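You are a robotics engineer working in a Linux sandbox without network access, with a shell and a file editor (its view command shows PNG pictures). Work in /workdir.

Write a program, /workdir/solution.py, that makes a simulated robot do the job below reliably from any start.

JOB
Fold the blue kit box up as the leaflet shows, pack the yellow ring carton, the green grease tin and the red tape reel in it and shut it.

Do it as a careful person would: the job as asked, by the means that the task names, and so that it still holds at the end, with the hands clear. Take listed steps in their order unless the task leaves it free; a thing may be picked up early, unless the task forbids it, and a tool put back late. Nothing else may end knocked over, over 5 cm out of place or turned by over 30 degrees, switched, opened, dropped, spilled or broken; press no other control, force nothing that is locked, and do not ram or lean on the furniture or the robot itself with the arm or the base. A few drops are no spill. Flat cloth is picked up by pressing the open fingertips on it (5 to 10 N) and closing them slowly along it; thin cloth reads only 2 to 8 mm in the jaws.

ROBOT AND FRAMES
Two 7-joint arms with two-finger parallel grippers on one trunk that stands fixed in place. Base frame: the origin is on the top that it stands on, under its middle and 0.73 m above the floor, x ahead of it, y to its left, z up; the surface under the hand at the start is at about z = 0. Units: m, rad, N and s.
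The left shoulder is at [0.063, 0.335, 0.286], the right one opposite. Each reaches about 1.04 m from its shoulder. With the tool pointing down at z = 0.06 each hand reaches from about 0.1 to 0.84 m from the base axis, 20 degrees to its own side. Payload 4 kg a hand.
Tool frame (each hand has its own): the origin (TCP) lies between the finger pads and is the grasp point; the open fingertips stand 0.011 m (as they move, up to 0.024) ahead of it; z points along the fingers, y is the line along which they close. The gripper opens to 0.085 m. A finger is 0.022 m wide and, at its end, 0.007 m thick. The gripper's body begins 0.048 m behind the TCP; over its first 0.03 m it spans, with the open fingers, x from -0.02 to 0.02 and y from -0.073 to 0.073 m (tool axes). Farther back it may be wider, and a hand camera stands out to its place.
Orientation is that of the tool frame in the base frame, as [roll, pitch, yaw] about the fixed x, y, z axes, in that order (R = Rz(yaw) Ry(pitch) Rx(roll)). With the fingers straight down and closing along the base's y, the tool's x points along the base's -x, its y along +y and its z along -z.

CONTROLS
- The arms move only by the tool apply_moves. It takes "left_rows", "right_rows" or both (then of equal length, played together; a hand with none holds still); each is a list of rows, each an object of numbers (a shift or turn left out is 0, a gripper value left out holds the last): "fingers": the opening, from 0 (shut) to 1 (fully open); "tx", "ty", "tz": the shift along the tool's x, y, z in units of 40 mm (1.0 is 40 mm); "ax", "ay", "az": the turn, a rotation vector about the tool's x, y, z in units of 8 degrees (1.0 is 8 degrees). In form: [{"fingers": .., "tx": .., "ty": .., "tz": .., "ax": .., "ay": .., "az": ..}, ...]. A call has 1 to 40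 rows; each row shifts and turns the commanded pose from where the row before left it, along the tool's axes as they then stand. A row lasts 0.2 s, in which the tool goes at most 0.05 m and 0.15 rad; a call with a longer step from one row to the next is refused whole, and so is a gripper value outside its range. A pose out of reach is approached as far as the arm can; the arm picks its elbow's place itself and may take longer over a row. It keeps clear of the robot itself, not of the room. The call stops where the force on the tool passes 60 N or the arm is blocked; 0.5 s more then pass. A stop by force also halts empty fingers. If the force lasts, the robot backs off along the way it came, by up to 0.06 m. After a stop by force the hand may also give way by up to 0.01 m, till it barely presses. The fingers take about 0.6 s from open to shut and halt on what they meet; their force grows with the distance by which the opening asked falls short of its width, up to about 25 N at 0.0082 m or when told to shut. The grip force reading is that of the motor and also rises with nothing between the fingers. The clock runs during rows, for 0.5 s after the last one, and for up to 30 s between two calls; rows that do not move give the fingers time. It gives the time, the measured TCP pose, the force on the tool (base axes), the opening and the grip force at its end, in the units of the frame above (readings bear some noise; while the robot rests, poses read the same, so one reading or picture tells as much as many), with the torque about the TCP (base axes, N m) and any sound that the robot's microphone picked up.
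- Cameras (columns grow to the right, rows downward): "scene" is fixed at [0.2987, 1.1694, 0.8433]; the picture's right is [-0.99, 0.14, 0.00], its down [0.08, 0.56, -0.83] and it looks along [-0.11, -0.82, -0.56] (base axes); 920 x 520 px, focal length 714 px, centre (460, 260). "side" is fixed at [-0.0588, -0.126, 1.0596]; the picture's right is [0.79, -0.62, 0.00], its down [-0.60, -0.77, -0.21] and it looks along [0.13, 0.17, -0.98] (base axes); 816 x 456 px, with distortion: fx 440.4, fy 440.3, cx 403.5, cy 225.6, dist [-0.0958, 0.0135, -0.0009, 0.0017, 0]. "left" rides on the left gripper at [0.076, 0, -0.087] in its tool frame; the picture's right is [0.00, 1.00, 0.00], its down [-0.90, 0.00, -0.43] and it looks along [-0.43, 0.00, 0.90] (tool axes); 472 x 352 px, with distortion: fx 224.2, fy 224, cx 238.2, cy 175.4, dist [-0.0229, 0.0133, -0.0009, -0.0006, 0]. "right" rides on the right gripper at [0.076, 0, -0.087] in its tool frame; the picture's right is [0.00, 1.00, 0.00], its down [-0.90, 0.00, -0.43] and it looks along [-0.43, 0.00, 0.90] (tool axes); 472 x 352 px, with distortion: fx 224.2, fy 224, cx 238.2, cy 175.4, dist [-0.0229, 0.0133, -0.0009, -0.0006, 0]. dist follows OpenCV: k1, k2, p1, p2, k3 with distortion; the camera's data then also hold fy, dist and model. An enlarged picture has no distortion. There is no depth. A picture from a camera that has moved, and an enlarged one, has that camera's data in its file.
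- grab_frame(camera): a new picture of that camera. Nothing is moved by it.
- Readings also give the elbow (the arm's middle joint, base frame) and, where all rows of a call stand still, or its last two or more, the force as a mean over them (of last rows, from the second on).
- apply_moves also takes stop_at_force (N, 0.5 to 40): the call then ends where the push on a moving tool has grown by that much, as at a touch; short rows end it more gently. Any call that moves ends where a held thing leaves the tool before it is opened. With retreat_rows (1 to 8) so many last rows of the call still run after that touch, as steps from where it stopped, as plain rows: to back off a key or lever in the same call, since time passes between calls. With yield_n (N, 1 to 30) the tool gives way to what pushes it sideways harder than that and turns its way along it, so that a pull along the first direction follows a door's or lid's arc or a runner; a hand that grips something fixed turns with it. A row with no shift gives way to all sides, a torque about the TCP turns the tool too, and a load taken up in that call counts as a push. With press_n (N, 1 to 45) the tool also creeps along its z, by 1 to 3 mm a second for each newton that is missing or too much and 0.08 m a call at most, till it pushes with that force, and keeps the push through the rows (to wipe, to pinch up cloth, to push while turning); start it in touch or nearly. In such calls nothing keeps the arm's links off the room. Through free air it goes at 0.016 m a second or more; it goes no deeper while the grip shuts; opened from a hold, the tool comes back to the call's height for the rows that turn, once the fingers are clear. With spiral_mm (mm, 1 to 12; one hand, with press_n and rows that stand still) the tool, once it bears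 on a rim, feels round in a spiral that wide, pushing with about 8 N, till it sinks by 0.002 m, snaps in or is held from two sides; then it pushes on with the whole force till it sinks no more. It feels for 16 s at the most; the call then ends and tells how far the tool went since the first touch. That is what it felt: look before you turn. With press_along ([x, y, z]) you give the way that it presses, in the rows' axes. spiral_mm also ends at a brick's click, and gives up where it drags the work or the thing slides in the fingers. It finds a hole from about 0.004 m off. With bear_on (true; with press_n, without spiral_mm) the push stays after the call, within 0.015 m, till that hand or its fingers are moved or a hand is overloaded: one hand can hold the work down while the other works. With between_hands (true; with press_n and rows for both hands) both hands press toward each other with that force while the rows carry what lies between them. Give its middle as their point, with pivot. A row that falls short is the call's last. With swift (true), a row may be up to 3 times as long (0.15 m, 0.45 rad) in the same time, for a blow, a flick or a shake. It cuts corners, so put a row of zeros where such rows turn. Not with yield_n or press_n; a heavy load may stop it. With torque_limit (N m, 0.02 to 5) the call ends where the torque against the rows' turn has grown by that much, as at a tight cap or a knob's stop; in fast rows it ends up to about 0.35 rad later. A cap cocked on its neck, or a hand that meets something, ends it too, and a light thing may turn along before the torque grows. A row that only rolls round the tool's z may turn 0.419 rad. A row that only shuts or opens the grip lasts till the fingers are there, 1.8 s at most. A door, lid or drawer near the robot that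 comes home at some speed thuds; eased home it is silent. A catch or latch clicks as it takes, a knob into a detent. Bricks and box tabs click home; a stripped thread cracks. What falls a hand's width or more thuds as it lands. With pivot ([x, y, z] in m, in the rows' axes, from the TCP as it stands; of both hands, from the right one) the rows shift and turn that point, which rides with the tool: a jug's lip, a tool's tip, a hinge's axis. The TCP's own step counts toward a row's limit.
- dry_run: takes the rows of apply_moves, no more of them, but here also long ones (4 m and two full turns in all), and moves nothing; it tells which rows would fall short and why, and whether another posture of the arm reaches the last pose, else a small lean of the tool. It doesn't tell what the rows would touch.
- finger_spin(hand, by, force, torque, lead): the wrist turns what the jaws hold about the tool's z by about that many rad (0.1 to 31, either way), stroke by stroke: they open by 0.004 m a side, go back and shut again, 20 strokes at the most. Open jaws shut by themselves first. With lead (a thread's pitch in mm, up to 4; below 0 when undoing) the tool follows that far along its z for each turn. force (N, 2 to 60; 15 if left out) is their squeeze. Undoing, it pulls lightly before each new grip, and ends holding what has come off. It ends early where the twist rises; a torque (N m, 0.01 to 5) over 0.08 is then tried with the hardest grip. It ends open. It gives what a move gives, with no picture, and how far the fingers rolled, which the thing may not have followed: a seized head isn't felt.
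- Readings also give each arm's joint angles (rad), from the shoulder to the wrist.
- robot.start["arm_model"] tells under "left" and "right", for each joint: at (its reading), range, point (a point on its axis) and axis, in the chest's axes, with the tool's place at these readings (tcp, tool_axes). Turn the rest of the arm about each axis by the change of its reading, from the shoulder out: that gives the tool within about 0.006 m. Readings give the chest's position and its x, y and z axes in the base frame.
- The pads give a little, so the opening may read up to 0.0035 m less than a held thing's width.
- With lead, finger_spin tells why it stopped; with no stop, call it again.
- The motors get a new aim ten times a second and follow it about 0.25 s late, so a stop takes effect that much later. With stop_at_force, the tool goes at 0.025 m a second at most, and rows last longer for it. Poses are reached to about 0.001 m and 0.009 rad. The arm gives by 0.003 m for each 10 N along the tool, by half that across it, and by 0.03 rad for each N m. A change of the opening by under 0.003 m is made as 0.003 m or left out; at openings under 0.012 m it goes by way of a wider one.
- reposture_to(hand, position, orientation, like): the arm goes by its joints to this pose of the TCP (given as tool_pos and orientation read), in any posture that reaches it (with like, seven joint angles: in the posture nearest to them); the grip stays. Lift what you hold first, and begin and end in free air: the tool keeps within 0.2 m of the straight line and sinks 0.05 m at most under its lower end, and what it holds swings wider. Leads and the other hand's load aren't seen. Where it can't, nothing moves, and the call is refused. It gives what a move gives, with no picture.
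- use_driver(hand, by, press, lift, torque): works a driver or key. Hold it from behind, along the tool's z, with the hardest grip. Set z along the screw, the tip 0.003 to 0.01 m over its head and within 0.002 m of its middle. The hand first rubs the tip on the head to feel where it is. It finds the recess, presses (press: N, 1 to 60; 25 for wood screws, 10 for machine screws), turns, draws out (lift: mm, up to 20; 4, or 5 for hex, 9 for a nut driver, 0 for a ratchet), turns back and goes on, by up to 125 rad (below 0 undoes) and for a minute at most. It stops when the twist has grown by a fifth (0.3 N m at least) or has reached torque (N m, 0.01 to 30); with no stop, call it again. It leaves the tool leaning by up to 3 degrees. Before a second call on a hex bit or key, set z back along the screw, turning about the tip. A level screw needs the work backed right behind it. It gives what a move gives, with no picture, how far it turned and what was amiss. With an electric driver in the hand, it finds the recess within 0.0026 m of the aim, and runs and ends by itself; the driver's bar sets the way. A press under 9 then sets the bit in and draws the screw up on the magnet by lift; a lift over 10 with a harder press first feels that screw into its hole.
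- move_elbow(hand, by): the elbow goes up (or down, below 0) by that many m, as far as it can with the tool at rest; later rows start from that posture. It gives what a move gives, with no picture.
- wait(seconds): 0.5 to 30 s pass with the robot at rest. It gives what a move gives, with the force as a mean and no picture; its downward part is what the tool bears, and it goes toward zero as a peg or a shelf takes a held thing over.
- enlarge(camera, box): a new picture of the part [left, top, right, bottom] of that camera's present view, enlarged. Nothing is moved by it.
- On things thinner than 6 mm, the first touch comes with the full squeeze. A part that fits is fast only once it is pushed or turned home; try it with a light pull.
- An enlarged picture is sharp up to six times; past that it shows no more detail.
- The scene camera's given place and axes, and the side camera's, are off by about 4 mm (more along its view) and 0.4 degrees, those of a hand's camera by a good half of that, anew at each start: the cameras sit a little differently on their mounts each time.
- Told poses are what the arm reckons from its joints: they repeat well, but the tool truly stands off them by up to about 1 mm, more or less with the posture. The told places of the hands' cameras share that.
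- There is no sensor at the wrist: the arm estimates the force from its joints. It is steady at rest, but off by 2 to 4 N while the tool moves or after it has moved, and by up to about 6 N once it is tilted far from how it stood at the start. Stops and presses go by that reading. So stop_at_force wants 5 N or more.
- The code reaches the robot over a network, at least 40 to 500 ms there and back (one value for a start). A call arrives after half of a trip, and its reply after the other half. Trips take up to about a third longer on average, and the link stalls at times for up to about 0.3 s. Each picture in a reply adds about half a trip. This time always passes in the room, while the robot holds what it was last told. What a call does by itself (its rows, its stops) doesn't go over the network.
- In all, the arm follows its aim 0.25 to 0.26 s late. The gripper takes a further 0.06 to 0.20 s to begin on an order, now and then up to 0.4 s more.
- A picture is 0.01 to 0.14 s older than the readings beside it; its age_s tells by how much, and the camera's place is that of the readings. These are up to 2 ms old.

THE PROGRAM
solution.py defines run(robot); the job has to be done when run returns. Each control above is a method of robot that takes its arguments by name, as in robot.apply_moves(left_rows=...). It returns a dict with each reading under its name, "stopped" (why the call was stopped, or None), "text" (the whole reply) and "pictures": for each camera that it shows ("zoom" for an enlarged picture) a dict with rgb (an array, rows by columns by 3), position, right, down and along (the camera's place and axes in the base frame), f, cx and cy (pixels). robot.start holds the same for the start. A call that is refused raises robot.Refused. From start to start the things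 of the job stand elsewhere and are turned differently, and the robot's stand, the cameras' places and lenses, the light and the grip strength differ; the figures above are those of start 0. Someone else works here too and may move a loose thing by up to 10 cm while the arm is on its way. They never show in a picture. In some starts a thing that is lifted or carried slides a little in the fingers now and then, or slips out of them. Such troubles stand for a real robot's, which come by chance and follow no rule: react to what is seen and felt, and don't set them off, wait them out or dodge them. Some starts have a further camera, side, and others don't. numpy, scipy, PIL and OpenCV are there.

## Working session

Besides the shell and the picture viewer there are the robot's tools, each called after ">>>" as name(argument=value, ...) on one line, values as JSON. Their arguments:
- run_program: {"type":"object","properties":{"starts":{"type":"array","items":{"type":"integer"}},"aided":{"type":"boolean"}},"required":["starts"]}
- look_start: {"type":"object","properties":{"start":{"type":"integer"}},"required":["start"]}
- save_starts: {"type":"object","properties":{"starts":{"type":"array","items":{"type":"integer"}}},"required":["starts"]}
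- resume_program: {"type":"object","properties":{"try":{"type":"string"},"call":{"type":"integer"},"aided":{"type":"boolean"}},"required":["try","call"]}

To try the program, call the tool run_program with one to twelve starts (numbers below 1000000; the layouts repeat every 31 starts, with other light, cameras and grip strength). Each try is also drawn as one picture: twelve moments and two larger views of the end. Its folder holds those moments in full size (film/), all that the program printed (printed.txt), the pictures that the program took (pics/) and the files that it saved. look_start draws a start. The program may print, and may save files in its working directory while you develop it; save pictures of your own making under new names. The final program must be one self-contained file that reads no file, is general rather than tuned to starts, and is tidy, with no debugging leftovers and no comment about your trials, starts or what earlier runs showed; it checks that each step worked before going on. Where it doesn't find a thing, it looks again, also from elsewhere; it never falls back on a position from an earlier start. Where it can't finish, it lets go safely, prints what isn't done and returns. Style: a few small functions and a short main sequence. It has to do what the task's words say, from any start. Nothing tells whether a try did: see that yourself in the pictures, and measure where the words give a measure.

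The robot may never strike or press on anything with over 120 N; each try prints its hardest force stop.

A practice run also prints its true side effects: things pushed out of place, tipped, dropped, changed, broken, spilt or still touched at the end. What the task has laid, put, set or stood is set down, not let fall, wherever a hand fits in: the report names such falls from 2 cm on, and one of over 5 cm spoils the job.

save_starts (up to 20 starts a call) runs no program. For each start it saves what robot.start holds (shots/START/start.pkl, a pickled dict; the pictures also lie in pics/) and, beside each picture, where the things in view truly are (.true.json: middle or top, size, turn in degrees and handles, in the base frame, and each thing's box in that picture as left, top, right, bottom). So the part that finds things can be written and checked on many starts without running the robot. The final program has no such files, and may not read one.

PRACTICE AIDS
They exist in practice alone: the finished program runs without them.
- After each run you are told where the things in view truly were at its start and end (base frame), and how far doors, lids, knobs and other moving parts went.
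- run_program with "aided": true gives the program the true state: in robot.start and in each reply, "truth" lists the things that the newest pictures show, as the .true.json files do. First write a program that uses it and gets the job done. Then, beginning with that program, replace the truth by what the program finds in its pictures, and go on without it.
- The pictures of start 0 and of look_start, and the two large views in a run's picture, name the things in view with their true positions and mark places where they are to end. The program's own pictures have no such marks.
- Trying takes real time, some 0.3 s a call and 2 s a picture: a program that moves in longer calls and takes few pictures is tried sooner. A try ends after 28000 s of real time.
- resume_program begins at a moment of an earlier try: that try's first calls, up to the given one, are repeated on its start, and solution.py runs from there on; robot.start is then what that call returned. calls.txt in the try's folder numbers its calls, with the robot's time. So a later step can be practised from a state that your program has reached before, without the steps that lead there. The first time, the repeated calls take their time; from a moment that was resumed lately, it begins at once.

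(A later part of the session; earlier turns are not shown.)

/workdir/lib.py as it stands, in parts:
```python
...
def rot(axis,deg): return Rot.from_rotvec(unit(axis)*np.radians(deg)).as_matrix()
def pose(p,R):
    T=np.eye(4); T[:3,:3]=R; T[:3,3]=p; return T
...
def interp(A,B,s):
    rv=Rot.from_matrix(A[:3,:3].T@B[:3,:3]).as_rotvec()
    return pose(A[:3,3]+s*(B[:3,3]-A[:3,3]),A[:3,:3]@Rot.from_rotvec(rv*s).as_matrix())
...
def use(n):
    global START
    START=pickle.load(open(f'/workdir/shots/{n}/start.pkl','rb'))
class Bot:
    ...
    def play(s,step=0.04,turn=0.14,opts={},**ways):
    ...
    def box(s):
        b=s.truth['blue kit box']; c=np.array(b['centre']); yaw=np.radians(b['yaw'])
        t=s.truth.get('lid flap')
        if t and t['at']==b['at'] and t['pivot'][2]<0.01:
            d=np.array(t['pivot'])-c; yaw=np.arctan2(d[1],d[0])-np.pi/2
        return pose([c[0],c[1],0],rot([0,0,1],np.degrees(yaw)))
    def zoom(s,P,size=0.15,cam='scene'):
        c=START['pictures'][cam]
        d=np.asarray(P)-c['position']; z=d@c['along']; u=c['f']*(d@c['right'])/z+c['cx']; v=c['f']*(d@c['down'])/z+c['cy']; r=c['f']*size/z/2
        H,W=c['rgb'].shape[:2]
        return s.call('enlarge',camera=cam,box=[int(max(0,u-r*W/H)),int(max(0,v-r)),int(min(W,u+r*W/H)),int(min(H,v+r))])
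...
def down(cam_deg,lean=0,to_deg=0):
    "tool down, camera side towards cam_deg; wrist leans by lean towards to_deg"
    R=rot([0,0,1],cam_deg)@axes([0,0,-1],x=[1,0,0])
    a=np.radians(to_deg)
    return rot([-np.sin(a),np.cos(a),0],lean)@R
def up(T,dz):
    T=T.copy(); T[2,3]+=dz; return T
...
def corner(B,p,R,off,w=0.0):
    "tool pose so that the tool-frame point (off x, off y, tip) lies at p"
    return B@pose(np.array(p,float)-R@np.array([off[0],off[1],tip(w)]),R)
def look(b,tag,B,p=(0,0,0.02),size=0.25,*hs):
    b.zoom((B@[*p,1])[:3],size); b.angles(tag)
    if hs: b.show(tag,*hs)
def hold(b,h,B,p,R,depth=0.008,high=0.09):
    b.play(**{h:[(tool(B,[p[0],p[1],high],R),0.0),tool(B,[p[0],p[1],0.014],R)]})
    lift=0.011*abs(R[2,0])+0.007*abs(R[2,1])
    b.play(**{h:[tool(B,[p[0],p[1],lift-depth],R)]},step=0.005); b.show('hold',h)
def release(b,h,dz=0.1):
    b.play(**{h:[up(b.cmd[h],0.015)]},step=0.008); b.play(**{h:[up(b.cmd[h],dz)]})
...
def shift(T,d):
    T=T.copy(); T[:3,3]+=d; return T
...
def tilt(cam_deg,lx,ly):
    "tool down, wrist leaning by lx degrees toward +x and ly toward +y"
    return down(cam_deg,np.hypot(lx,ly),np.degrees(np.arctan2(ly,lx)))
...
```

```bash
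cd /workdir; cat exp/e23.py; cat runs/042_start8/printed.txt | tail -50; tail -40 runs/042_start8/calls.txt; ls runs/042_start8 runs/042_start8/film runs/042_start8/pics
```

```text
def run(robot):
    use(8)
    b=Bot(robot); b.zoom([0.25,0.1,0],0.4); B=b.box()
    release(b,'right',0.07); b.play(right=[tool(B,[0.0,0.31,0.09],down(180,5,90))])
    hold(b,'left',B,(0,0.18),tilt(270,-8,-22),0.012)
    flap(b,'right',B,(0,0.2736),90,30.4,1,pre=12)
    # pinch the flap, lift about the back hinge
    Hf=B@pose([0,0.0817,0],rot([0,0,1],90)); h='right'
    see=lambda t:look(b,t,B,(0,0.08,0.08),0.3,h)
    def G(a,tl):
        t=np.radians(a); p=np.array([0.192*np.cos(t)-0.018*np.sin(t),0,0.0015+0.192*np.sin(t)+0.018*np.cos(t)])
        R=down(90,tl,180); return Hf@pose(p-R[:,2]*0.016,R)
    b.play(right=[(up(G(0,0),0.06),0.03),G(0,0)]); b.play(right=[(G(0,0),0.0)]*3); see('pinch')
    release(b,'left',0.07)
    b.play(left=[tool(B,[-0.04,-0.078,0.09],tilt(270,-20,-25))])
    b.play(left=[tool(B,[-0.04,-0.078,0.05],tilt(270,-20,-25))]);b.play(left=[tool(B,[-0.04,-0.078,0.041],tilt(270,-20,-25))],step=0.004); b.show('hold','left')
    b.play(right=[G(a,a*0.3) for a in range(10,61,10)],step=0.025); see('60')
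    b.play(right=[G(a,a*0.3) for a in range(50,29,-10)],step=0.025); see('30')
    b.play(right=[(G(30,9),0.04)]*3); b.play(right=[up(G(30,9),0.06)]); see('free')
cmd restored (305.3, (0.3571, 0.0072, 0.0962), (0.278, -0.0698, 0.0281)) (305.3, (0.357, 0.0072, 0.0962), (0.2778, -0.0695, 0.0282))
    l e [-1.1  0.5 13. ] F [-0.5  2.1 38. ] w 0.0 g 14.6
[9] in llw=85 rlw=86 lbe=90 rbe=87 ls=88 rs=88 lfe=90 iw=99 ([0.26, 0.18, 0.002], -176.0, 0)
    r e [  0.2 -10.2   0.6] F [  4.5 -18.7   5.4] w 0.0487 g 9.9
[11] 45 lf=43 ([0.261, 0.18, 0.002], -176.0, 0)
    r e [ 0.1 -7.8  2.3] F [  1.2 -16.    5.3] w 0.0484 g 9.2
[13] free lf=18 
    r e [0.  0.1 0.3] F [ 0.  -0.2  1.3] w 0.0451 g 0.0
[15] 90 lf=94 
    r e [ 0.7 -1.7  1.4] F [ 1.7 -5.7  2.5] w 0.0459 g 2.9
[17] top lf=170 
    r e [0.1 0.8 3. ] F [-3.1 -0.9  3.5] w 0.0232 g 0.0
[19] free lf=90 
    r e [-0.3  0.5  0.7] F [-0.7 -0.4 -0.7] w 0.0227 g 0.0
[22] pinch  
    r e [ 0.3 -0.3  0.8] F [-0.4 -1.8  3. ] w 0.0028 g 20.1
    l e [0.4 0.1 3.1] F [-1.3 -3.5  3.4] w 0.0 g 19.7
  stopped: stopped in row 7 (left hand): the force on the tool passed its limit at 60 N (the readings
Traceback (most recent call last):
  File "solution.py", line 284, in run
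    b.play(right=[G(a,a*0.3) for a in range(10,61,10)],step=0.025); see('60')
    ~~~~~~^^^^^^^^^^^^^^^^^^^^^^^^^^^^^^^^^^^^^^^^^^^^^^^^^^^^^^^^
  File "solution.py", line 82, in play
    if 'force' in r['stopped'] and not opts: s.save(); raise Exception('force stop')
                                                       ^^^^^^^^^^^^^^^^^^^^^^^^^^^^^
Exception: force stop
180 287.6 s apply_moves
181 290.6 s apply_moves
182 291.0 s enlarge
183 293.7 s apply_moves
184 294.0 s enlarge
185 296.0 s apply_moves
186 296.3 s enlarge
187 298.6 s apply_moves
188 298.9 s enlarge
189 301.9 s apply_moves
190 302.2 s enlarge
191 305.3 s apply_moves
192 305.6 s enlarge
193 307.0 s apply_moves
194 308.3 s apply_moves
195 311.5 s apply_moves
196 313.4 s apply_moves
197 315.3 s apply_moves
198 316.7 s apply_moves
199 319.3 s apply_moves
200 319.6 s enlarge
201 322.3 s apply_moves
202 322.5 s enlarge
203 324.4 s apply_moves
204 324.7 s enlarge
205 327.0 s apply_moves
206 327.4 s enlarge
207 330.1 s apply_moves
208 330.4 s enlarge
209 333.6 s apply_moves
210 333.8 s enlarge
211 335.3 s apply_moves
212 337.1 s apply_moves
213 337.3 s enlarge
214 338.6 s apply_moves
215 339.9 s apply_moves
216 342.3 s apply_moves
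217 343.2 s apply_moves
218 344.6 s apply_moves
219 346.6 s apply_moves
runs/042_start8:
calls.txt
cmd.pkl
film
film.png
pics
printed.txt
solution.py

runs/042_start8/film:
00_245s.png
01_258s.png
02_258s.png
03_273s.png
04_291s.png
05_291s.png
06_307s.png
07_307s.png
08_324s.png
09_342s.png
10_342s.png
11_347s.png

runs/042_start8/pics:
239_zoom.json
239_zoom.png
248_zoom.json
248_zoom.png
250_zoom.json
250_zoom.png
253_zoom.json
253_zoom.png
255_zoom.json
255_zoom.png
257_zoom.json
257_zoom.png
259_zoom.json
259_zoom.png
262_zoom.json
262_zoom.png
```

View /workdir/runs/042_start8/film.png

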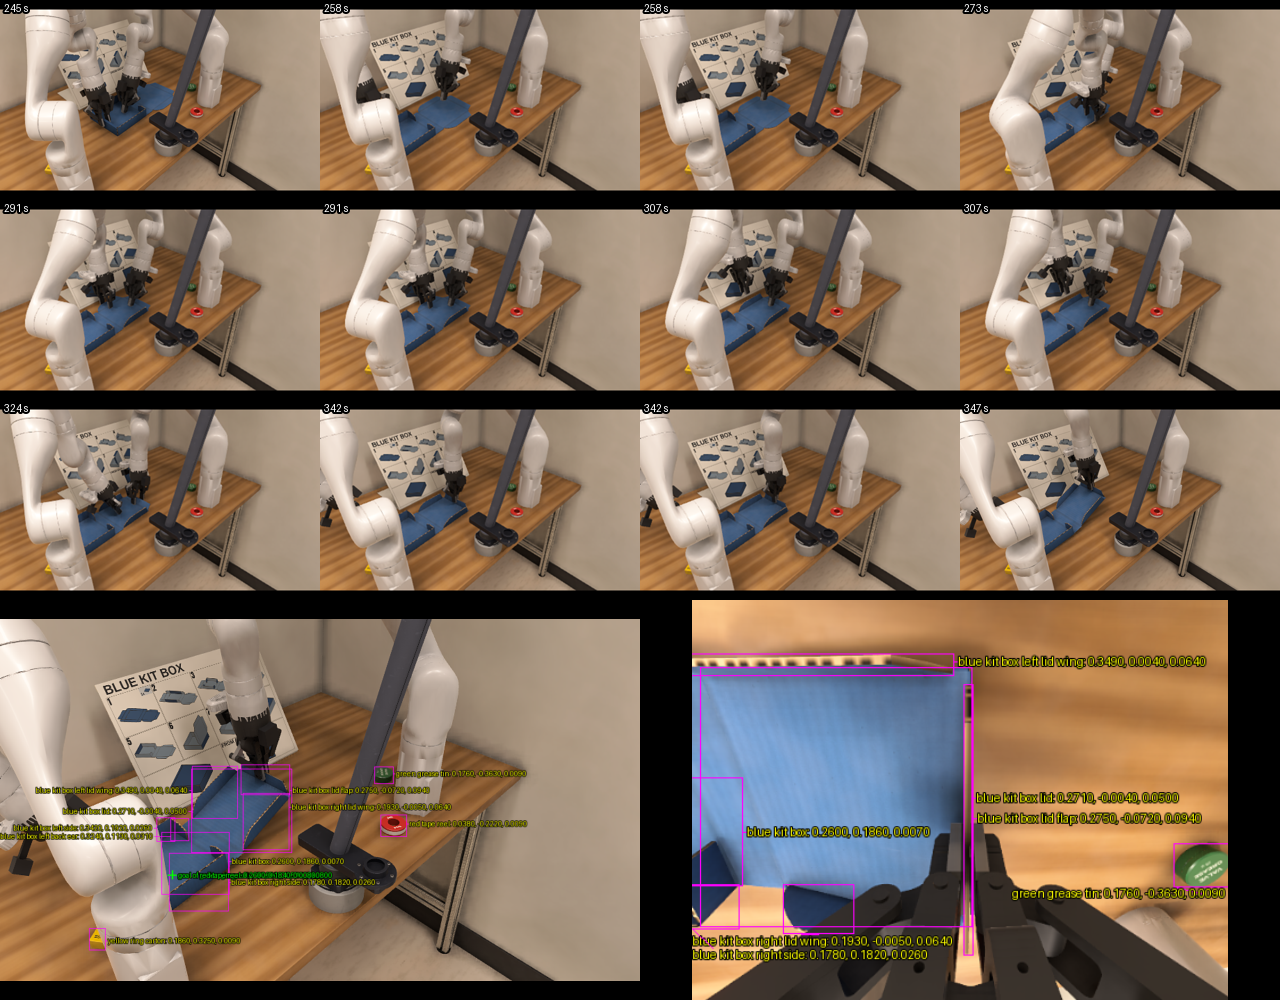

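View /workdir/v/layouts.png

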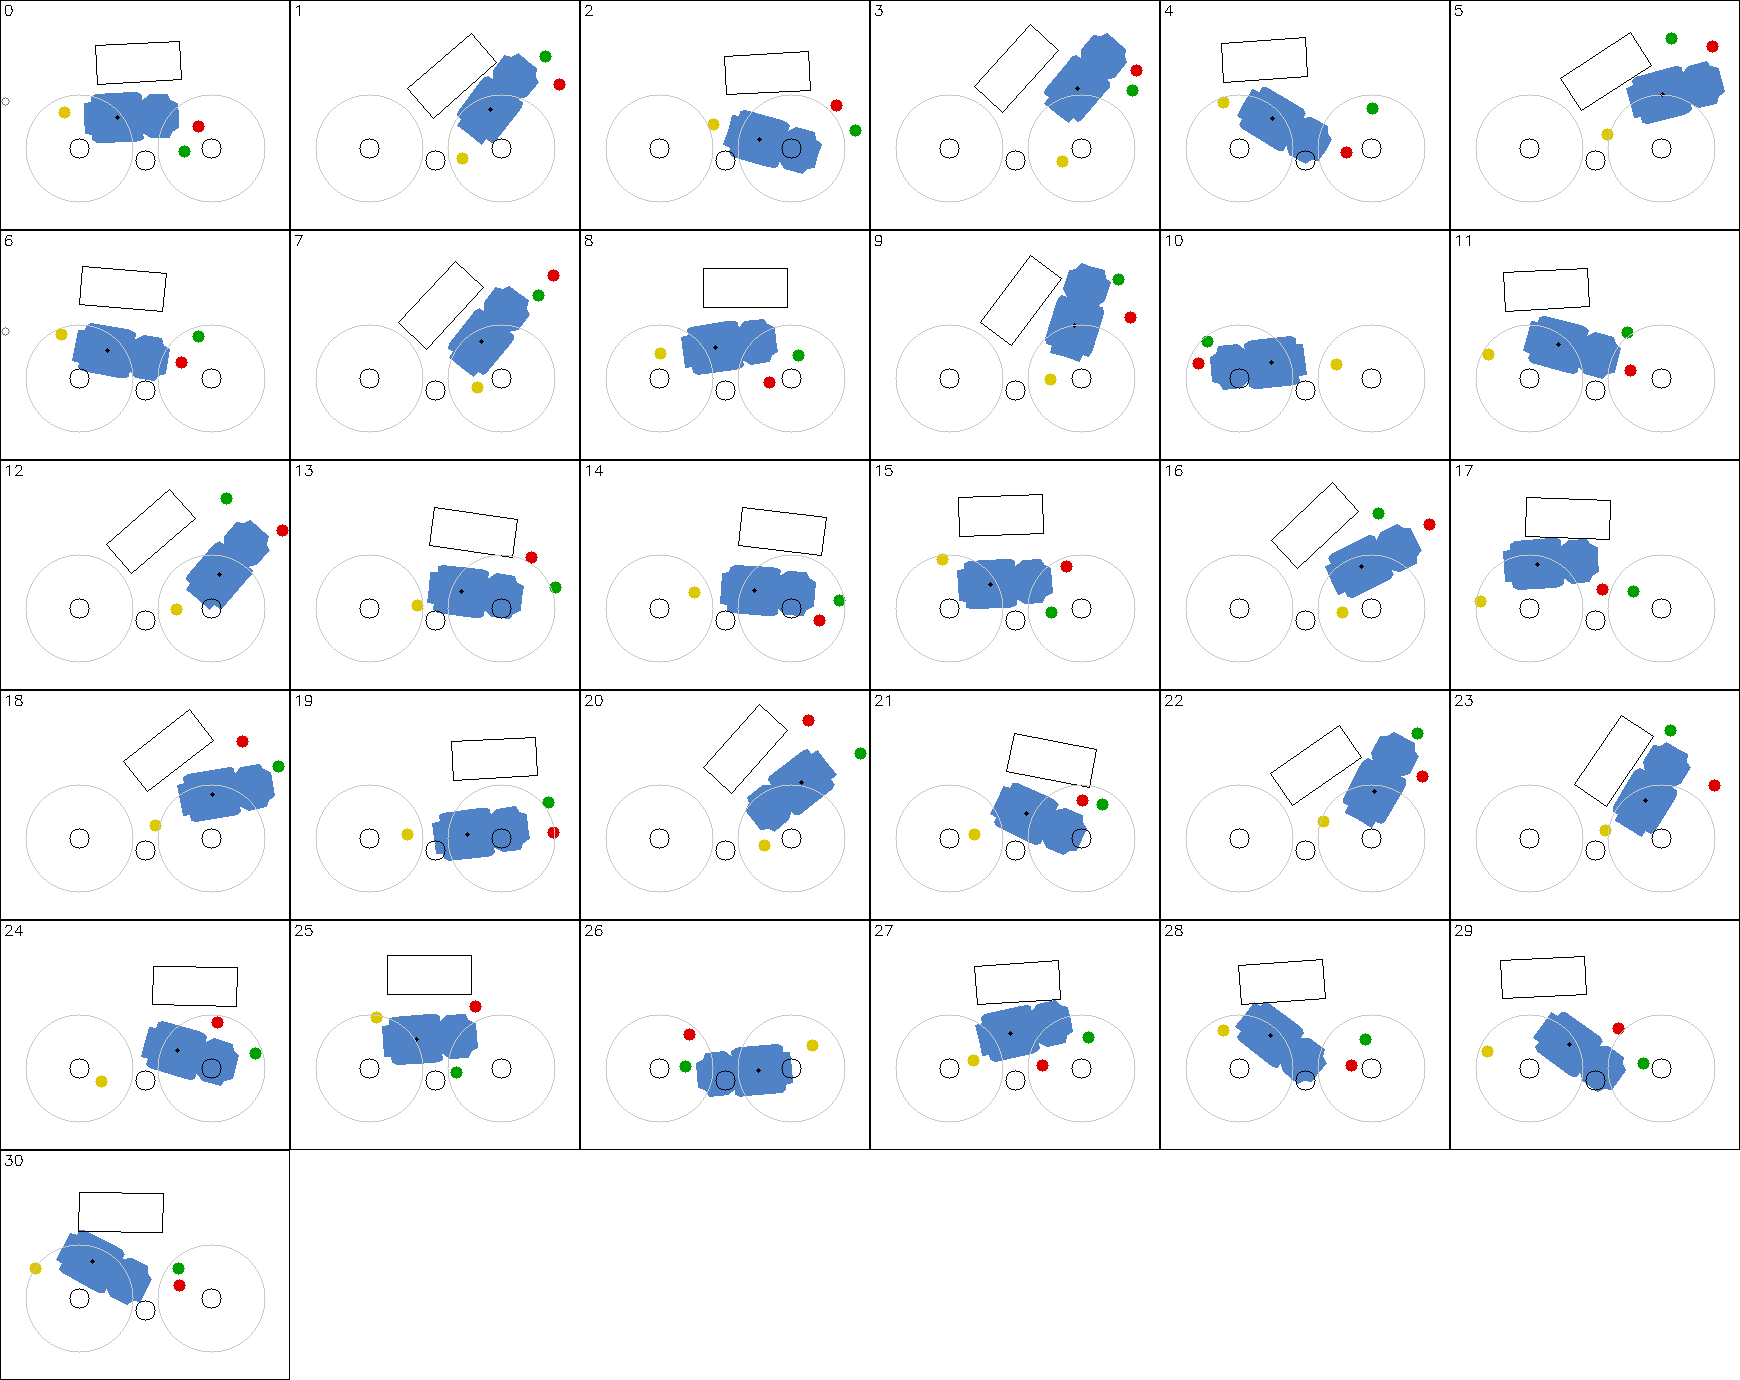

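```bash
cd /workdir; cat > exp/e24.py <<'EOF'
def run(robot):
    use(8)
    b=Bot(robot); b.zoom([0.25,0.1,0],0.4); B=b.box(); h='right'
    release(b,'left',0.09)
    hold(b,'left',B,(0,0.02),tilt(270,-14,-16),0.007)
    Hf=B@pose([0,0.0817,0],rot([0,0,1],90))
    see=lambda t:look(b,t,B,(0,0.08,0.08),0.3,h)
    def O(x,z,w=45,tl=7):
        R=down(90,tl,0); sg=np.sign((R@[0,1,0])[0])
        return (corner(Hf,[x/1000,0,z/1000],R,(0,sg*w/2000),w/1000),w/1000)
    go=lambda P,step=0.006:b.play(**{h:[O(*p) for p in P]},step=step)
    L=193.4
    go([(L+8,70),(L+8,12)],0.04); go([(L+8,2),(L+8,-1.5),(L-5,-1.5)],0.005); see('in')
    at=lambda t:(L*np.cos(np.radians(t))-np.interp(t,[30,60],[5,0]),L*np.sin(np.radians(t))-np.interp(t,[0,30,70],[1.5,3,20]))
    go([at(t) for t in range(3,31,3)],0.012); see('30')
    go([at(t) for t in range(35,61,5)],0.02); see('60')
    go([at(t) for t in range(65,101,5)],0.02); see('100')
    go([at(t) for t in range(90,39,-10)],0.035); see('back')
    go([(at(40)[0]+10,230)],0.04); see('free')
EOF
./mk exp/e24.py
```

```text
(no output)
```

>>> resume_program(try="042_start8", call=209, aided=true)

```text
start 8: the program ran to its end; ended at 357 s after 18 calls; force stops 0; side effects: kit box is still touched; picture: runs/043_start8/film.png
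truly, at the start (base frame, m): blue kit box middle [0.214, 0.049, 0.002], turned -172.0 degrees; yellow ring carton middle [0.186, 0.325, 0.009], turned 36.0 degrees; blue kit box inside top [0.214, 0.047, 0.003], turned -172.0 degrees; green grease tin middle [0.176, -0.363, 0.009], turned 133.0 degrees; red tape reel middle [0.038, -0.222, 0.009], turned 64.0 degrees; leaflet middle [0.511, -0.101, 0.133], turned -90.0 degrees; blue kit box left lid wing middle [0.332, -0.137, 0.002], turned to 0.0 degrees (shut 90.0, open 0.0); blue kit box lid flap middle [0.253, -0.237, 0.002], turned to 0.0 degrees (shut 90.0, open 0.0); blue kit box lid middle [0.241, -0.147, 0.002], turned to 0.0 degrees (shut 90.0, open 0.0); blue kit box left front ear middle [0.3, 0.164, 0.002], turned to 0.0 degrees (shut 90.0, open 0.0); blue kit box left side middle [0.314, 0.063, 0.002], turned to 0.0 degrees (shut 90.0, open 0.0); blue kit box left back ear middle [0.327, -0.037, 0.002], turned to 0.0 degrees (shut 90.0, open 0.0); blue kit box front wall middle [0.2, 0.149, 0.002], turned to -0.0 degrees (shut 90.0, open 0.0); blue kit box wall top middle [0.197, 0.172, 0.002], turned to 0.0 degrees (shut 90.0, open 0.0); blue kit box inner wall middle [0.194, 0.194, 0.002], turned to 0.0 degrees (shut 90.0, open 0.0); blue kit box right lid wing middle [0.15, -0.162, 0.002], turned to 0.0 degrees (shut 90.0, open 0.0)
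truly, at the end (base frame, m): blue kit box middle [0.261, 0.181, 0.002], turned -177.0 degrees; yellow ring carton middle [0.186, 0.325, 0.009], turned 36.0 degrees; blue kit box inside top [0.261, 0.179, 0.003], turned -177.0 degrees; green grease tin middle [0.176, -0.363, 0.009], turned 133.0 degrees; red tape reel middle [0.038, -0.222, 0.009], turned 64.0 degrees; blue kit box left side middle [0.342, 0.186, 0.021], turned to 88.3 degrees (shut 90.0, open 0.0); blue kit box left back ear middle [0.325, 0.106, 0.021], turned to 89.8 degrees (shut 90.0, open 0.0); blue kit box inner wall middle [0.256, 0.255, 0.022], turned to 98.6 degrees (shut 90.0, open 0.0); blue kit box right side middle [0.179, 0.176, 0.021], turned to 88.5 degrees (shut 90.0, open 0.0); blue kit box back wall middle [0.267, 0.08, 0.002], turned to 0.1 degrees (shut 90.0, open 0.0); blue kit box wall top middle [0.256, 0.259, 0.041], turned to 80.2 degrees (shut 90.0, open 0.0); blue kit box right back ear middle [0.206, 0.098, 0.021], turned to 86.8 degrees (shut 90.0, open 0.0); blue kit box front wall middle [0.256, 0.262, 0.021], turned to 89.3 degrees (shut 90.0, open 0.0); blue kit box left front ear middle [0.314, 0.262, 0.022], turned to 89.5 degrees (shut 90.0, open 0.0); blue kit box lid middle [0.272, -0.015, 0.015], turned to 10.4 degrees (shut 90.0, open 0.0); blue kit box left lid wing middle [0.35, -0.01, 0.03], turned to 85.1 degrees (shut 90.0, open 0.0)
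truly, parts that move: blue kit box left lid wing turns from 90 (shut) to 0 (open) degrees: 0 at the start, 0 to 85.1 on the way, 85.1 at the end; blue kit box lid flap turns from 90 (shut) to 0 (open) degrees: 0 at the start, 0 to 169.9 on the way, 89.6 at the end; blue kit box lid turns from 90 (shut) to 0 (open) degrees: 0 at the start, -0.1 to 22.3 on the way, 10.4 at the end; blue kit box left front ear turns from 90 (shut) to 0 (open) degrees: 0 at the start, 0 to 89.5 on the way, 89.5 at the end; blue kit box left side turns from 90 (shut) to 0 (open) degrees: 0 at the start, 0 to 88.4 on the way, 88.3 at the end; blue kit box left back ear turns from 90 (shut) to 0 (open) degrees: 0 at the start, 0 to 89.9 on the way, 89.8 at the end; blue kit box front wall turns from 90 (shut) to 0 (open) degrees: -0 at the start, -0 to 89.3 on the way, 89.3 at the end; blue kit box wall top turns from 90 (shut) to 0 (open) degrees: 0 at the start, 0 to 80.2 on the way, 80.2 at the end
cmd restored (333.6, (0.2739, 0.0107, 0.0282), (0.2791, -0.0976, 0.0958)) (333.6, (0.274, 0.0108, 0.0282), (0.2791, -0.0974, 0.0959))
    l e [0.1 0.9 7.5] F [-1.2 -1.  19.6] w 0.0 g 14.9
[8] in lf=90 llw=85 rlw=86 lbe=90 rbe=87 ls=88 rs=88 iw=99 wt=80 ([0.261, 0.18, 0.002], -176.0, 0)
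    r e [ 0.5 -3.6  1.5] F [ 2.2 -7.6  3.6] w 0.0468 g 4.0
[10] 30 l=22 bw=12 ([0.26, 0.181, 0.001], -177.0, 0)
    r e [-0.4 -0.9  1.1] F [-0.7 -3.6  1.7] w 0.0459 g 2.6
[12] 60 l=10 bw=0 ([0.261, 0.181, 0.002], -177.0, 0)
    r e [0.  0.2 1.4] F [ 0.3 -1.6  0. ] w 0.0448 g 0.1
[14] 100  
    r e [ 0.3 -0.1  0.9] F [-1.2  0.3  0.7] w 0.0448 g 0.1
[16] back  
    r e [ 0.  -0.1  1.3] F [-1.5  1.4  1.5] w 0.0448 g 0.1
[18] free  
    r e [ 0.1 -0.6  1.3] F [ 0.4 -0.4  0.1] w 0.0451 g 0.2
```

```bash
cd /workdir; cat > exp/e25.py <<'EOF'
def run(robot):
    use(8)
    b=Bot(robot); b.zoom([0.25,0.1,0],0.4); B=b.box(); h='right'
    release(b,'left',0.09)
    hold(b,'left',B,(0,0.0),tilt(270,-14,-20),0.006)
    Hf=B@pose([0,0.0817,0],rot([0,0,1],90))
    see=lambda t:look(b,t,B,(0,0.08,0.08),0.3,h)
    def G(a,tl):
        t=np.radians(a); p=np.array([0.191*np.cos(t),0,0.0015+0.191*np.sin(t)])
        R=down(90,tl,180); return Hf@pose(p-R[:,2]*0.034,R)
    b.play(right=[G(a,a*0.2) for a in range(5,31,5)],step=0.02); see('30')
    b.play(right=[G(a,a*0.2) for a in range(35,61,5)],step=0.02); see('60')
    b.play(right=[G(a,a*0.2) for a in range(65,91,5)],step=0.02); see('90')
    b.play(right=[G(a,a*0.2+(90-a)*0.3) for a in range(80,49,-10)],step=0.035); see('50')
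    T=b.cmd[h]
    b.play(right=[(T,0.06)]*3); b.play(right=[up(T,0.06)]); see('free')
EOF
./mk exp/e25.py
```

```text
(no output)
```

>>> resume_program(try="042_start8", call=212, aided=true)

```text
start 8: the program ran to its end; ended at 360 s after 16 calls; force stops 0; side effects: kit box is still touched; picture: runs/044_start8/film.png
truly, at the start (base frame, m): blue kit box middle [0.214, 0.049, 0.002], turned -172.0 degrees; yellow ring carton middle [0.186, 0.325, 0.009], turned 36.0 degrees; blue kit box inside top [0.214, 0.047, 0.003], turned -172.0 degrees; green grease tin middle [0.176, -0.363, 0.009], turned 133.0 degrees; red tape reel middle [0.038, -0.222, 0.009], turned 64.0 degrees; leaflet middle [0.511, -0.101, 0.133], turned -90.0 degrees; blue kit box left lid wing middle [0.332, -0.137, 0.002], turned to 0.0 degrees (shut 90.0, open 0.0); blue kit box lid flap middle [0.253, -0.237, 0.002], turned to 0.0 degrees (shut 90.0, open 0.0); blue kit box lid middle [0.241, -0.147, 0.002], turned to 0.0 degrees (shut 90.0, open 0.0); blue kit box left front ear middle [0.3, 0.164, 0.002], turned to 0.0 degrees (shut 90.0, open 0.0); blue kit box left side middle [0.314, 0.063, 0.002], turned to 0.0 degrees (shut 90.0, open 0.0); blue kit box left back ear middle [0.327, -0.037, 0.002], turned to 0.0 degrees (shut 90.0, open 0.0); blue kit box front wall middle [0.2, 0.149, 0.002], turned to -0.0 degrees (shut 90.0, open 0.0); blue kit box wall top middle [0.197, 0.172, 0.002], turned to 0.0 degrees (shut 90.0, open 0.0); blue kit box inner wall middle [0.194, 0.194, 0.002], turned to 0.0 degrees (shut 90.0, open 0.0); blue kit box right lid wing middle [0.15, -0.162, 0.002], turned to 0.0 degrees (shut 90.0, open 0.0)
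truly, at the end (base frame, m): blue kit box middle [0.26, 0.181, 0.001], turned -176.0 degrees; yellow ring carton middle [0.186, 0.325, 0.009], turned 36.0 degrees; blue kit box inside top [0.26, 0.179, 0.003], turned -176.0 degrees; green grease tin middle [0.176, -0.363, 0.009], turned 133.0 degrees; red tape reel middle [0.038, -0.222, 0.009], turned 64.0 degrees; blue kit box inner wall middle [0.255, 0.256, 0.022], turned to 98.6 degrees (shut 90.0, open 0.0); blue kit box wall top middle [0.255, 0.26, 0.041], turned to 80.2 degrees (shut 90.0, open 0.0); blue kit box left side middle [0.342, 0.186, 0.021], turned to 88.3 degrees (shut 90.0, open 0.0); blue kit box right side middle [0.178, 0.176, 0.021], turned to 88.5 degrees (shut 90.0, open 0.0); blue kit box left back ear middle [0.324, 0.107, 0.021], turned to 89.8 degrees (shut 90.0, open 0.0); blue kit box back wall middle [0.266, 0.083, 0.012], turned to 30.9 degrees (shut 90.0, open 0.0); blue kit box right back ear middle [0.205, 0.098, 0.021], turned to 87.0 degrees (shut 90.0, open 0.0); blue kit box lid flap middle [0.275, -0.064, 0.115], turned to 61.8 degrees (shut 90.0, open 0.0); blue kit box lid middle [0.271, 0.001, 0.061], turned to -0.2 degrees (shut 90.0, open 0.0); blue kit box left lid wing middle [0.349, 0.011, 0.075], turned to 85.1 degrees (shut 90.0, open 0.0); blue kit box right lid wing middle [0.193, 0.001, 0.075], turned to 86.5 degrees (shut 90.0, open 0.0)
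truly, parts that move: blue kit box left lid wing turns from 90 (shut) to 0 (open) degrees: 0 at the start, 0 to 85.1 on the way, 85.1 at the end; blue kit box lid flap turns from 90 (shut) to 0 (open) degrees: 0 at the start, 0 to 90.3 on the way, 61.8 at the end; blue kit box lid turns from 90 (shut) to 0 (open) degrees: 0 at the start, -0.2 to 12.4 on the way, -0.2 at the end; blue kit box left front ear turns from 90 (shut) to 0 (open) degrees: 0 at the start, 0 to 0 on the way, 0 at the end; blue kit box left side turns from 90 (shut) to 0 (open) degrees: 0 at the start, 0 to 88.4 on the way, 88.3 at the end; blue kit box left back ear turns from 90 (shut) to 0 (open) degrees: 0 at the start, 0 to 89.9 on the way, 89.8 at the end; blue kit box front wall turns from 90 (shut) to 0 (open) degrees: -0 at the start, -0 to -0 on the way, -0 at the end; blue kit box wall top turns from 90 (shut) to 0 (open) degrees: 0 at the start, 0 to 80.2 on the way, 80.2 at the end
cmd restored (337.1, (0.2739, 0.0106, 0.0282), (0.2793, -0.0933, 0.0363)) (337.1, (0.274, 0.0107, 0.0282), (0.2792, -0.0933, 0.0362))
    l e [-0.2  1.1  6.5] F [-0.4 -0.8 16.9] w 0.0 g 14.6
[7] 30 lf=63 l=12 bw=20 llw=85 rlw=86 lbe=90 rbe=87 ls=88 rs=88 iw=99 wt=80 ([0.26, 0.181, 0.002], -176.0, 0)
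    r e [-0.3  0.2  0.9] F [ 0.3  0.9 -1.3] w 0.0028 g 20.0
[9] 60 lf=40 l=11 bw=51 
    r e [-0.2 -0.2  0.6] F [ 1.3 -1.  -1.8] w 0.0031 g 20.2
[11] 90 lf=17 bw=82 rbe=89 ([0.26, 0.181, 0.001], -176.0, 0)
    r e [-0.   0.5  1.9] F [ 0.6 -0.8  1.3] w 0.0028 g 20.2
[13] 50 lf=62 l=4 bw=47 rbe=87 
    r e [-0.1 -0.   1.3] F [-0.9  1.3  2.5] w 0.0028 g 20.3
[16] free l=-0 bw=31 
    r e [-0.2  0.8  1.1] F [ 0.7  2.4 -1.9] w 0.0599 g 0.1
```

```bash
cd /workdir; cat > exp/e26.py <<'EOF'
def run(robot):
    use(8)
    b=Bot(robot); b.zoom([0.25,0.1,0],0.4); B=b.box(); h='right'
    release(b,'left',0.09)
    hold(b,'left',B,(-0.01,-0.035),tilt(270,-22,-27),0.005)
    Hf=B@pose([0,0.0817,0],rot([0,0,1],90))
    see=lambda t:look(b,t,B,(0,0.06,0.08),0.3,h)
    def G(a,tl):
        t=np.radians(a); p=np.array([0.191*np.cos(t),0,0.0015+0.191*np.sin(t)])
        R=down(90,tl,180); return Hf@pose(p-R[:,2]*0.034,R)
    b.play(right=[G(a,a*0.35) for a in range(5,71,5)],step=0.025); see('70')
    b.play(right=[G(a,24+(70-a)*0.35) for a in range(60,19,-10)],step=0.035); see('20')
    T=b.cmd[h]
    b.play(right=[(T,0.03)]*3); b.play(right=[shift(T,-T[:3,2]*0.05)]); see('free')
    bw=b.truth['back wall']['now']; l=b.truth['lid']['now']
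    e=lambda a:np.array([np.cos(np.radians(a)),0,np.sin(np.radians(a))])
    def P(bw,l,lean,gap=0):
        R=down(0,lean,0); a=bw+l
        c=np.array([0,0,0.0015])+0.039*e(bw)+0.1545*e(a)+0.0015*e(a-90)
        d=R[:,2] if a<90-lean else -e(a)
        p=c+d*0.018+R[:,0]*gap
        return (corner(Hf,p,R,(-0.011,0)),0.0)
    b.play(right=[(up(P(bw,l,20,0.02)[0],0.06),0.0),P(bw,l,20,0.02)]); b.play(right=[P(bw,l,20,-0.002)],step=0.008); see('in')
    b.play(right=[P(a,l+(10-l)*min(1,(a-bw)/25),20,-0.002) for a in np.linspace(bw,55,7)],step=0.02); see('55')
    b.play(right=[P(a,10,20) for a in range(60,91,5)],step=0.02); see('90')
    b.play(right=[P(88,a,20) for a in range(15,46,5)],step=0.02); see('45')
    T=b.cmd['left']; b.play(left=[shift(T,-T[:3,2]*0.01)],step=0.005); b.play(left=[shift(T,-T[:3,2]*0.12)]); b.play(left=[up(shift(T,-T[:3,2]*0.12+B[:3,1]*-0.05),0.05)]); see('left')
    b.play(right=[P(84,a,20-(a-45)*0.3) for a in range(50,81,5)],step=0.015); see('80')
    b.play(right=[P(84,a,9) for a in range(82,89,2)],step=0.006); see('88')
    r=b.play(right=[P(87,90,9),P(90,90,9),P(90,91,9)],step=0.004); see('shut'); print(r['text'][-300:])
    b.play(right=[P(90,86,9)],step=0.004); see('86')
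    b.play(right=[P(90,75,9)],step=0.01); see('75')
EOF
./mk exp/e26.py
```

```text
(no output)
```

>>> resume_program(try="042_start8", call=212, aided=true)

```text
start 8: the program ran to its end; ended at 384 s after 35 calls; force stops 0; side effects: kit box lid is still touched; picture: runs/045_start8/film.png
truly, at the start (base frame, m): blue kit box middle [0.214, 0.049, 0.002], turned -172.0 degrees; yellow ring carton middle [0.186, 0.325, 0.009], turned 36.0 degrees; blue kit box inside top [0.214, 0.047, 0.003], turned -172.0 degrees; green grease tin middle [0.176, -0.363, 0.009], turned 133.0 degrees; red tape reel middle [0.038, -0.222, 0.009], turned 64.0 degrees; leaflet middle [0.511, -0.101, 0.133], turned -90.0 degrees; blue kit box left lid wing middle [0.332, -0.137, 0.002], turned to 0.0 degrees (shut 90.0, open 0.0); blue kit box lid flap middle [0.253, -0.237, 0.002], turned to 0.0 degrees (shut 90.0, open 0.0); blue kit box lid middle [0.241, -0.147, 0.002], turned to 0.0 degrees (shut 90.0, open 0.0); blue kit box left front ear middle [0.3, 0.164, 0.002], turned to 0.0 degrees (shut 90.0, open 0.0); blue kit box left side middle [0.314, 0.063, 0.002], turned to 0.0 degrees (shut 90.0, open 0.0); blue kit box left back ear middle [0.327, -0.037, 0.002], turned to 0.0 degrees (shut 90.0, open 0.0); blue kit box front wall middle [0.2, 0.149, 0.002], turned to -0.0 degrees (shut 90.0, open 0.0); blue kit box wall top middle [0.197, 0.172, 0.002], turned to 0.0 degrees (shut 90.0, open 0.0); blue kit box inner wall middle [0.194, 0.194, 0.002], turned to 0.0 degrees (shut 90.0, open 0.0); blue kit box right lid wing middle [0.15, -0.162, 0.002], turned to 0.0 degrees (shut 90.0, open 0.0)
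truly, at the end (base frame, m): blue kit box middle [0.26, 0.226, 0.002], turned -177.0 degrees; yellow ring carton middle [0.183, 0.334, 0.009], turned 27.0 degrees; blue kit box inside top [0.26, 0.224, 0.003], turned -177.0 degrees; green grease tin middle [0.176, -0.363, 0.009], turned 133.0 degrees; red tape reel middle [0.038, -0.222, 0.009], turned 64.0 degrees; blue kit box lid middle [0.261, 0.212, 0.07], turned to 72.4 degrees (shut 90.0, open 0.0); blue kit box lid flap middle [0.257, 0.294, 0.09], turned to 61.1 degrees (shut 90.0, open 0.0); blue kit box right lid wing middle [0.183, 0.216, 0.057], turned to 86.6 degrees (shut 90.0, open 0.0); blue kit box left lid wing middle [0.338, 0.223, 0.057], turned to 86.0 degrees (shut 90.0, open 0.0); blue kit box wall top middle [0.257, 0.304, 0.041], turned to 80.4 degrees (shut 90.0, open 0.0); blue kit box back wall middle [0.264, 0.143, 0.021], turned to 85.0 degrees (shut 90.0, open 0.0); blue kit box right side middle [0.178, 0.222, 0.021], turned to 88.6 degrees (shut 90.0, open 0.0); blue kit box inner wall middle [0.257, 0.301, 0.022], turned to 98.4 degrees (shut 90.0, open 0.0); blue kit box left side middle [0.342, 0.23, 0.021], turned to 88.6 degrees (shut 90.0, open 0.0); blue kit box right back ear middle [0.204, 0.145, 0.021], turned to 89.0 degrees (shut 90.0, open 0.0); blue kit box left back ear middle [0.323, 0.15, 0.021], turned to 89.7 degrees (shut 90.0, open 0.0)
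truly, parts that move: blue kit box left lid wing turns from 90 (shut) to 0 (open) degrees: 0 at the start, 0 to 86.7 on the way, 86 at the end; blue kit box lid flap turns from 90 (shut) to 0 (open) degrees: 0 at the start, 0 to 111.4 on the way, 61.1 at the end; blue kit box lid turns from 90 (shut) to 0 (open) degrees: 0 at the start, -0.1 to 86.4 on the way, 72.4 at the end; blue kit box left front ear turns from 90 (shut) to 0 (open) degrees: 0 at the start, 0 to 0 on the way, 0 at the end; blue kit box left side turns from 90 (shut) to 0 (open) degrees: 0 at the start, 0 to 88.6 on the way, 88.6 at the end; blue kit box left back ear turns from 90 (shut) to 0 (open) degrees: 0 at the start, 0 to 90.1 on the way, 89.7 at the end; blue kit box front wall turns from 90 (shut) to 0 (open) degrees: -0 at the start, -0 to -0 on the way, -0 at the end; blue kit box wall top turns from 90 (shut) to 0 (open) degrees: 0 at the start, 0 to 80.4 on the way, 80.4 at the end
cmd restored (337.1, (0.2739, 0.0106, 0.0282), (0.2793, -0.0933, 0.0363)) (337.1, (0.274, 0.0107, 0.0282), (0.2792, -0.0933, 0.0362))
    l e [-0.8  0.1  5.1] F [ 1.9 -0.6 10. ] w 0.0 g 19.8
[7] 70 lf=43 l=11 bw=61 llw=85 rlw=86 lbe=90 rbe=87 ls=88 rs=88 iw=99 wt=80 ([0.26, 0.181, 0.002], -176.0, 0)
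    r e [-0.1  0.1  1.5] F [ 2.4 -0.9 -2.7] w 0.0031 g 20.0
[9] 20 lf=111 l=-0 bw=20 
    r e [ 0.2 -0.1  1.7] F [0.4 1.5 1.2] w 0.0031 g 20.0
[12] free lf=89 
    r e [-0.4  0.8  1.5] F [ 1.9  2.5 -0.5] w 0.03 g 0.1
[15] in  ([0.259, 0.181, 0.002], -176.0, 0)
    r e [-0.3  0.6  1.2] F [-0.3 -1.  -1.1] w 0.0 g 20.3
[17] 55 l=9 bw=57 
    r e [ 0.  -0.   1.1] F [ 1.3 -1.4 -1.8] w 0.0 g 15.6
[19] 90 l=10 bw=90 rbe=90 
    r e [0.6 0.1 1. ] F [-0.8 -1.3 -0.5] w 0.0 g 15.5
[21] 45 lf=86 l=41 
    r e [ 0.9 -0.9  2.1] F [-0.7 -4.6  4.1] w 0.0 g 15.0
[25] left lf=72 l=31 ([0.259, 0.214, 0.002], -178.0, 0)
    r e [ 0.1 -0.2  1.2] F [-0.5 -0.1  0.8] w 0.0 g 19.9
[27] 80 l=66 ([0.259, 0.217, 0.002], -178.0, 0)
    r e [ 0.2 -0.4  0.6] F [0.1 0.2 1.5] w 0.0 g 14.9
[29] 88 l=76 llw=86 ([0.26, 0.218, 0.002], -178.0, 0)
    r e [ 0.2 -0.1  1.9] F [-0.5 -0.4  2.3] w 0.0 g 15.5
[31] shut lf=30 l=86 ([0.261, 0.225, 0.002], -178.0, 0)
    r e [ 2.4  2.9 10.4] F [ 1.5  3.3 10.8] w 0.0 g 15.2
: 0.0
right_grasp_force: 15.2
right_joint angles: [1.262, 0.794, 0.134, 1.484, -0.255, 0.728, -2.508]
right_elbow: [0.157, -0.045, 0.58]
right joints allow a turn about the tool's z of: [1.047, -6.283]
chest position: [0.0, 0.0, 0.2858]
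chest axes: [[1.0, 0.0, 0.0], [0.0, 1.0, 0.0], [0.0, 0.0, 1.0]]
[33] 86 lf=56 l=83 ([0.26, 0.223, 0.002], -178.0, 0)
    r e [1.1 0.7 1.4] F [ 0.   0.8 -0.3] w 0.0 g 14.8
[35] 75 lf=61 l=72 bw=85 ([0.26, 0.226, 0.002], -177.0, 0)
    r e [0.4 0.2 1.3] F [ 0.1 -0.6  0.3] w 0.0 g 14.9
```

```bash
cd /workdir; sed -n '228,236p' runs/045_start8/calls.txt; cat > exp/e27.py <<'EOF'
def run(robot):
    use(8)
    b=Bot(robot); b.zoom([0.25,0.1,0],0.4); B=pose([0.2598,0.1808,0],rot([0,0,1],-176.2)); h='right'
    Hf=B@pose([0,0.0817,0],rot([0,0,1],90))
    see=lambda t:look(b,t,B,(0,0.0,0.06),0.2,h)
    e=lambda a:np.array([np.cos(np.radians(a)),0,np.sin(np.radians(a))])
    def P(bw,l,lean,gap=0):
        R=down(0,lean,0); a=bw+l
        c=np.array([0,0,0.0015])+0.039*e(bw)+0.1545*e(a)+0.0015*e(a-90)
        d=R[:,2] if a<90-lean else -e(a)
        p=c+d*0.018+R[:,0]*gap
        return (corner(Hf,p,R,(-0.011,0)),0.0)
    b.play(right=[P(88,a,20) for a in range(15,31,5)],step=0.02); see('30')
    T=b.cmd['left']; b.play(left=[shift(T,-T[:3,2]*0.01)],step=0.005); see('lift')
    b.play(left=[shift(T,-T[:3,2]*0.12)]); b.play(left=[up(shift(T,-T[:3,2]*0.12+B[:3,1]*-0.05),0.05)]); see('left')
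    b.play(right=[P(84,a,20) for a in range(35,51,5)],step=0.015); see('50')
    b.play(right=[P(82,a,20-(a-50)*0.3) for a in range(55,81,5)],step=0.015); see('80')
    b.play(right=[P(82,a,11) for a in range(82,91,2)],step=0.006); see('88')
    r=b.play(right=[P(85,92,11),P(90,90,11),P(90,91,11)],step=0.004); see('shut'); print(r['text'][:200],r['text'][-100:])
    b.play(right=[up(b.cmd[h],0.01)],step=0.004); see('10')
    b.play(right=[up(b.cmd[h],0.03)],step=0.01); see('40')
EOF
./mk exp/e27.py
```

```text
228 362.7 s apply_moves
229 363.0 s enlarge
230 365.3 s apply_moves
231 365.7 s enlarge
232 368.0 s apply_moves
233 368.2 s enlarge
234 369.5 s apply_moves
235 370.9 s apply_moves
236 372.1 s apply_moves
```

>>> resume_program(try="045_start8", call=230, aided=true)

```text
start 8: the program ran to its end; ended at 386 s after 20 calls; force stops 0; side effects: kit box lid is still touched; picture: runs/046_start8/film.png
truly, at the start (base frame, m): blue kit box middle [0.214, 0.049, 0.002], turned -172.0 degrees; yellow ring carton middle [0.186, 0.325, 0.009], turned 36.0 degrees; blue kit box inside top [0.214, 0.047, 0.003], turned -172.0 degrees; green grease tin middle [0.176, -0.363, 0.009], turned 133.0 degrees; red tape reel middle [0.038, -0.222, 0.009], turned 64.0 degrees; leaflet middle [0.511, -0.101, 0.133], turned -90.0 degrees; blue kit box left lid wing middle [0.332, -0.137, 0.002], turned to 0.0 degrees (shut 90.0, open 0.0); blue kit box lid flap middle [0.253, -0.237, 0.002], turned to 0.0 degrees (shut 90.0, open 0.0); blue kit box lid middle [0.241, -0.147, 0.002], turned to 0.0 degrees (shut 90.0, open 0.0); blue kit box left front ear middle [0.3, 0.164, 0.002], turned to 0.0 degrees (shut 90.0, open 0.0); blue kit box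 left side middle [0.314, 0.063, 0.002], turned to 0.0 degrees (shut 90.0, open 0.0); blue kit box left back ear middle [0.327, -0.037, 0.002], turned to 0.0 degrees (shut 90.0, open 0.0); blue kit box front wall middle [0.2, 0.149, 0.002], turned to -0.0 degrees (shut 90.0, open 0.0); blue kit box wall top middle [0.197, 0.172, 0.002], turned to 0.0 degrees (shut 90.0, open 0.0); blue kit box inner wall middle [0.194, 0.194, 0.002], turned to 0.0 degrees (shut 90.0, open 0.0); blue kit box right lid wing middle [0.15, -0.162, 0.002], turned to 0.0 degrees (shut 90.0, open 0.0)
truly, at the end (base frame, m): blue kit box middle [0.222, 0.451, 0.002], turned -170.0 degrees; yellow ring carton middle [0.144, 0.543, 0.009], turned 10.0 degrees; blue kit box inside top [0.222, 0.449, 0.003], turned -170.0 degrees; green grease tin middle [0.176, -0.363, 0.009], turned 133.0 degrees; red tape reel middle [0.038, -0.222, 0.009], turned 64.0 degrees; blue kit box lid flap middle [0.258, 0.243, 0.144], turned to 88.9 degrees (shut 90.0, open 0.0); blue kit box lid middle [0.251, 0.286, 0.079], turned to 8.2 degrees (shut 90.0, open 0.0); blue kit box left lid wing middle [0.326, 0.308, 0.091], turned to 85.1 degrees (shut 90.0, open 0.0); blue kit box right lid wing middle [0.172, 0.281, 0.091], turned to 86.5 degrees (shut 90.0, open 0.0); blue kit box left back ear middle [0.295, 0.383, 0.022], turned to 86.5 degrees (shut 90.0, open 0.0); blue kit box back wall middle [0.239, 0.355, 0.013], turned to 36.8 degrees (shut 90.0, open 0.0); blue kit box right back ear middle [0.177, 0.362, 0.021], turned to 86.7 degrees (shut 90.0, open 0.0); blue kit box left side middle [0.303, 0.465, 0.021], turned to 88.3 degrees (shut 90.0, open 0.0); blue kit box right side middle [0.141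, 0.437, 0.021], turned to 88.5 degrees (shut 90.0, open 0.0); blue kit box wall top middle [0.209, 0.528, 0.041], turned to 80.2 degrees (shut 90.0, open 0.0); blue kit box inner wall middle [0.209, 0.524, 0.023], turned to 98.6 degrees (shut 90.0, open 0.0)
truly, parts that move: blue kit box left lid wing turns from 90 (shut) to 0 (open) degrees: 0 at the start, 0 to 85.1 on the way, 85.1 at the end; blue kit box lid flap turns from 90 (shut) to 0 (open) degrees: 0 at the start, 0 to 111.4 on the way, 88.9 at the end; blue kit box lid turns from 90 (shut) to 0 (open) degrees: 0 at the start, -0.1 to 26.8 on the way, 8.2 at the end; blue kit box left front ear turns from 90 (shut) to 0 (open) degrees: 0 at the start, 0 to 0 on the way, 0 at the end; blue kit box left side turns from 90 (shut) to 0 (open) degrees: 0 at the start, 0 to 88.4 on the way, 88.3 at the end; blue kit box left back ear turns from 90 (shut) to 0 (open) degrees: 0 at the start, 0 to 90.1 on the way, 86.5 at the end; blue kit box front wall turns from 90 (shut) to 0 (open) degrees: -0 at the start, -0 to 89.3 on the way, 89.3 at the end; blue kit box wall top turns from 90 (shut) to 0 (open) degrees: 0 at the start, 0 to 80.2 on the way, 80.2 at the end
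cmd restored (365.3, (0.2759, 0.2264, 0.0274), (0.2665, 0.1022, 0.1952)) (365.3, (0.276, 0.2265, 0.0275), (0.2662, 0.1026, 0.1951))
[3] 30 iw=99 lf=89 wt=80 ls=88 l=27 rs=88 llw=85 rlw=86 bw=91 lbe=90 rbe=90 ([0.259, 0.181, 0.002], -176.0, 0)
    r e [0.4 0.8 0.7] F [ 0.2 -2.1  1.2] w 0.0 g 15.9
[5] lift l=16 bw=79 fw=89 ([0.253, 0.239, 0.002], -174.0, 0)
    r e [0.3 0.  1. ] F [ 0.  -1.8  0.3] w 0.0 g 17.1
[8] left l=12 bw=60 lbe=86 rbe=87 ([0.242, 0.304, 0.002], -170.0, 0)
    r e [0.3 0.1 1. ] F [-0.2 -1.5  0.1] w 0.0 g 20.4
[10] 50  ([0.239, 0.326, 0.002], -170.0, 0)
    r e [0.3 0.7 1. ] F [ 1.  -0.9  0.6] w 0.0 g 19.7
[12] 80 l=8 bw=36 ([0.223, 0.441, 0.002], -170.0, 0)
    r e [0.6 0.5 1.4] F [-0.4 -1.   1.2] w 0.0 g 20.4
[14] 88 bw=37 ([0.223, 0.443, 0.002], -170.0, 0)
    r e [0.1 0.3 1. ] F [0.5 0.2 0.9] w 0.0 g 20.2
[16] shut lf=92 bw=36 ([0.222, 0.451, 0.002], -170.0, 0)
    r e [0.6 0.8 1.3] F [ 0.   0.7 -0.1] w 0.0 g 20.1
time: 381.5
left_tool_pos: [0.3132, 0.3329, 0.1725]
left_orientation: [-2.729, 0.457, 1.728]
left_ft_force: [1.5, -2.0, 2.0]
left_wrist_torque: [0.37, 0.09, -0.42]
left_opening: 0.0
left_grasp_force:  ]
chest position: [0.0, 0.0, 0.2858]
chest axes: [[1.0, 0.0, 0.0], [0.0, 1.0, 0.0], [0.0, 0.0, 1.0]]
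[18] 10 lf=89 
    r e [0.5 0.1 1.7] F [ 0.  -0.4 -0.8] w 0.0 g 20.3
[20] 40  
    r e [0.5 0.1 1.2] F [ 1.1  0.9 -0.3] w 0.0 g 20.4
```

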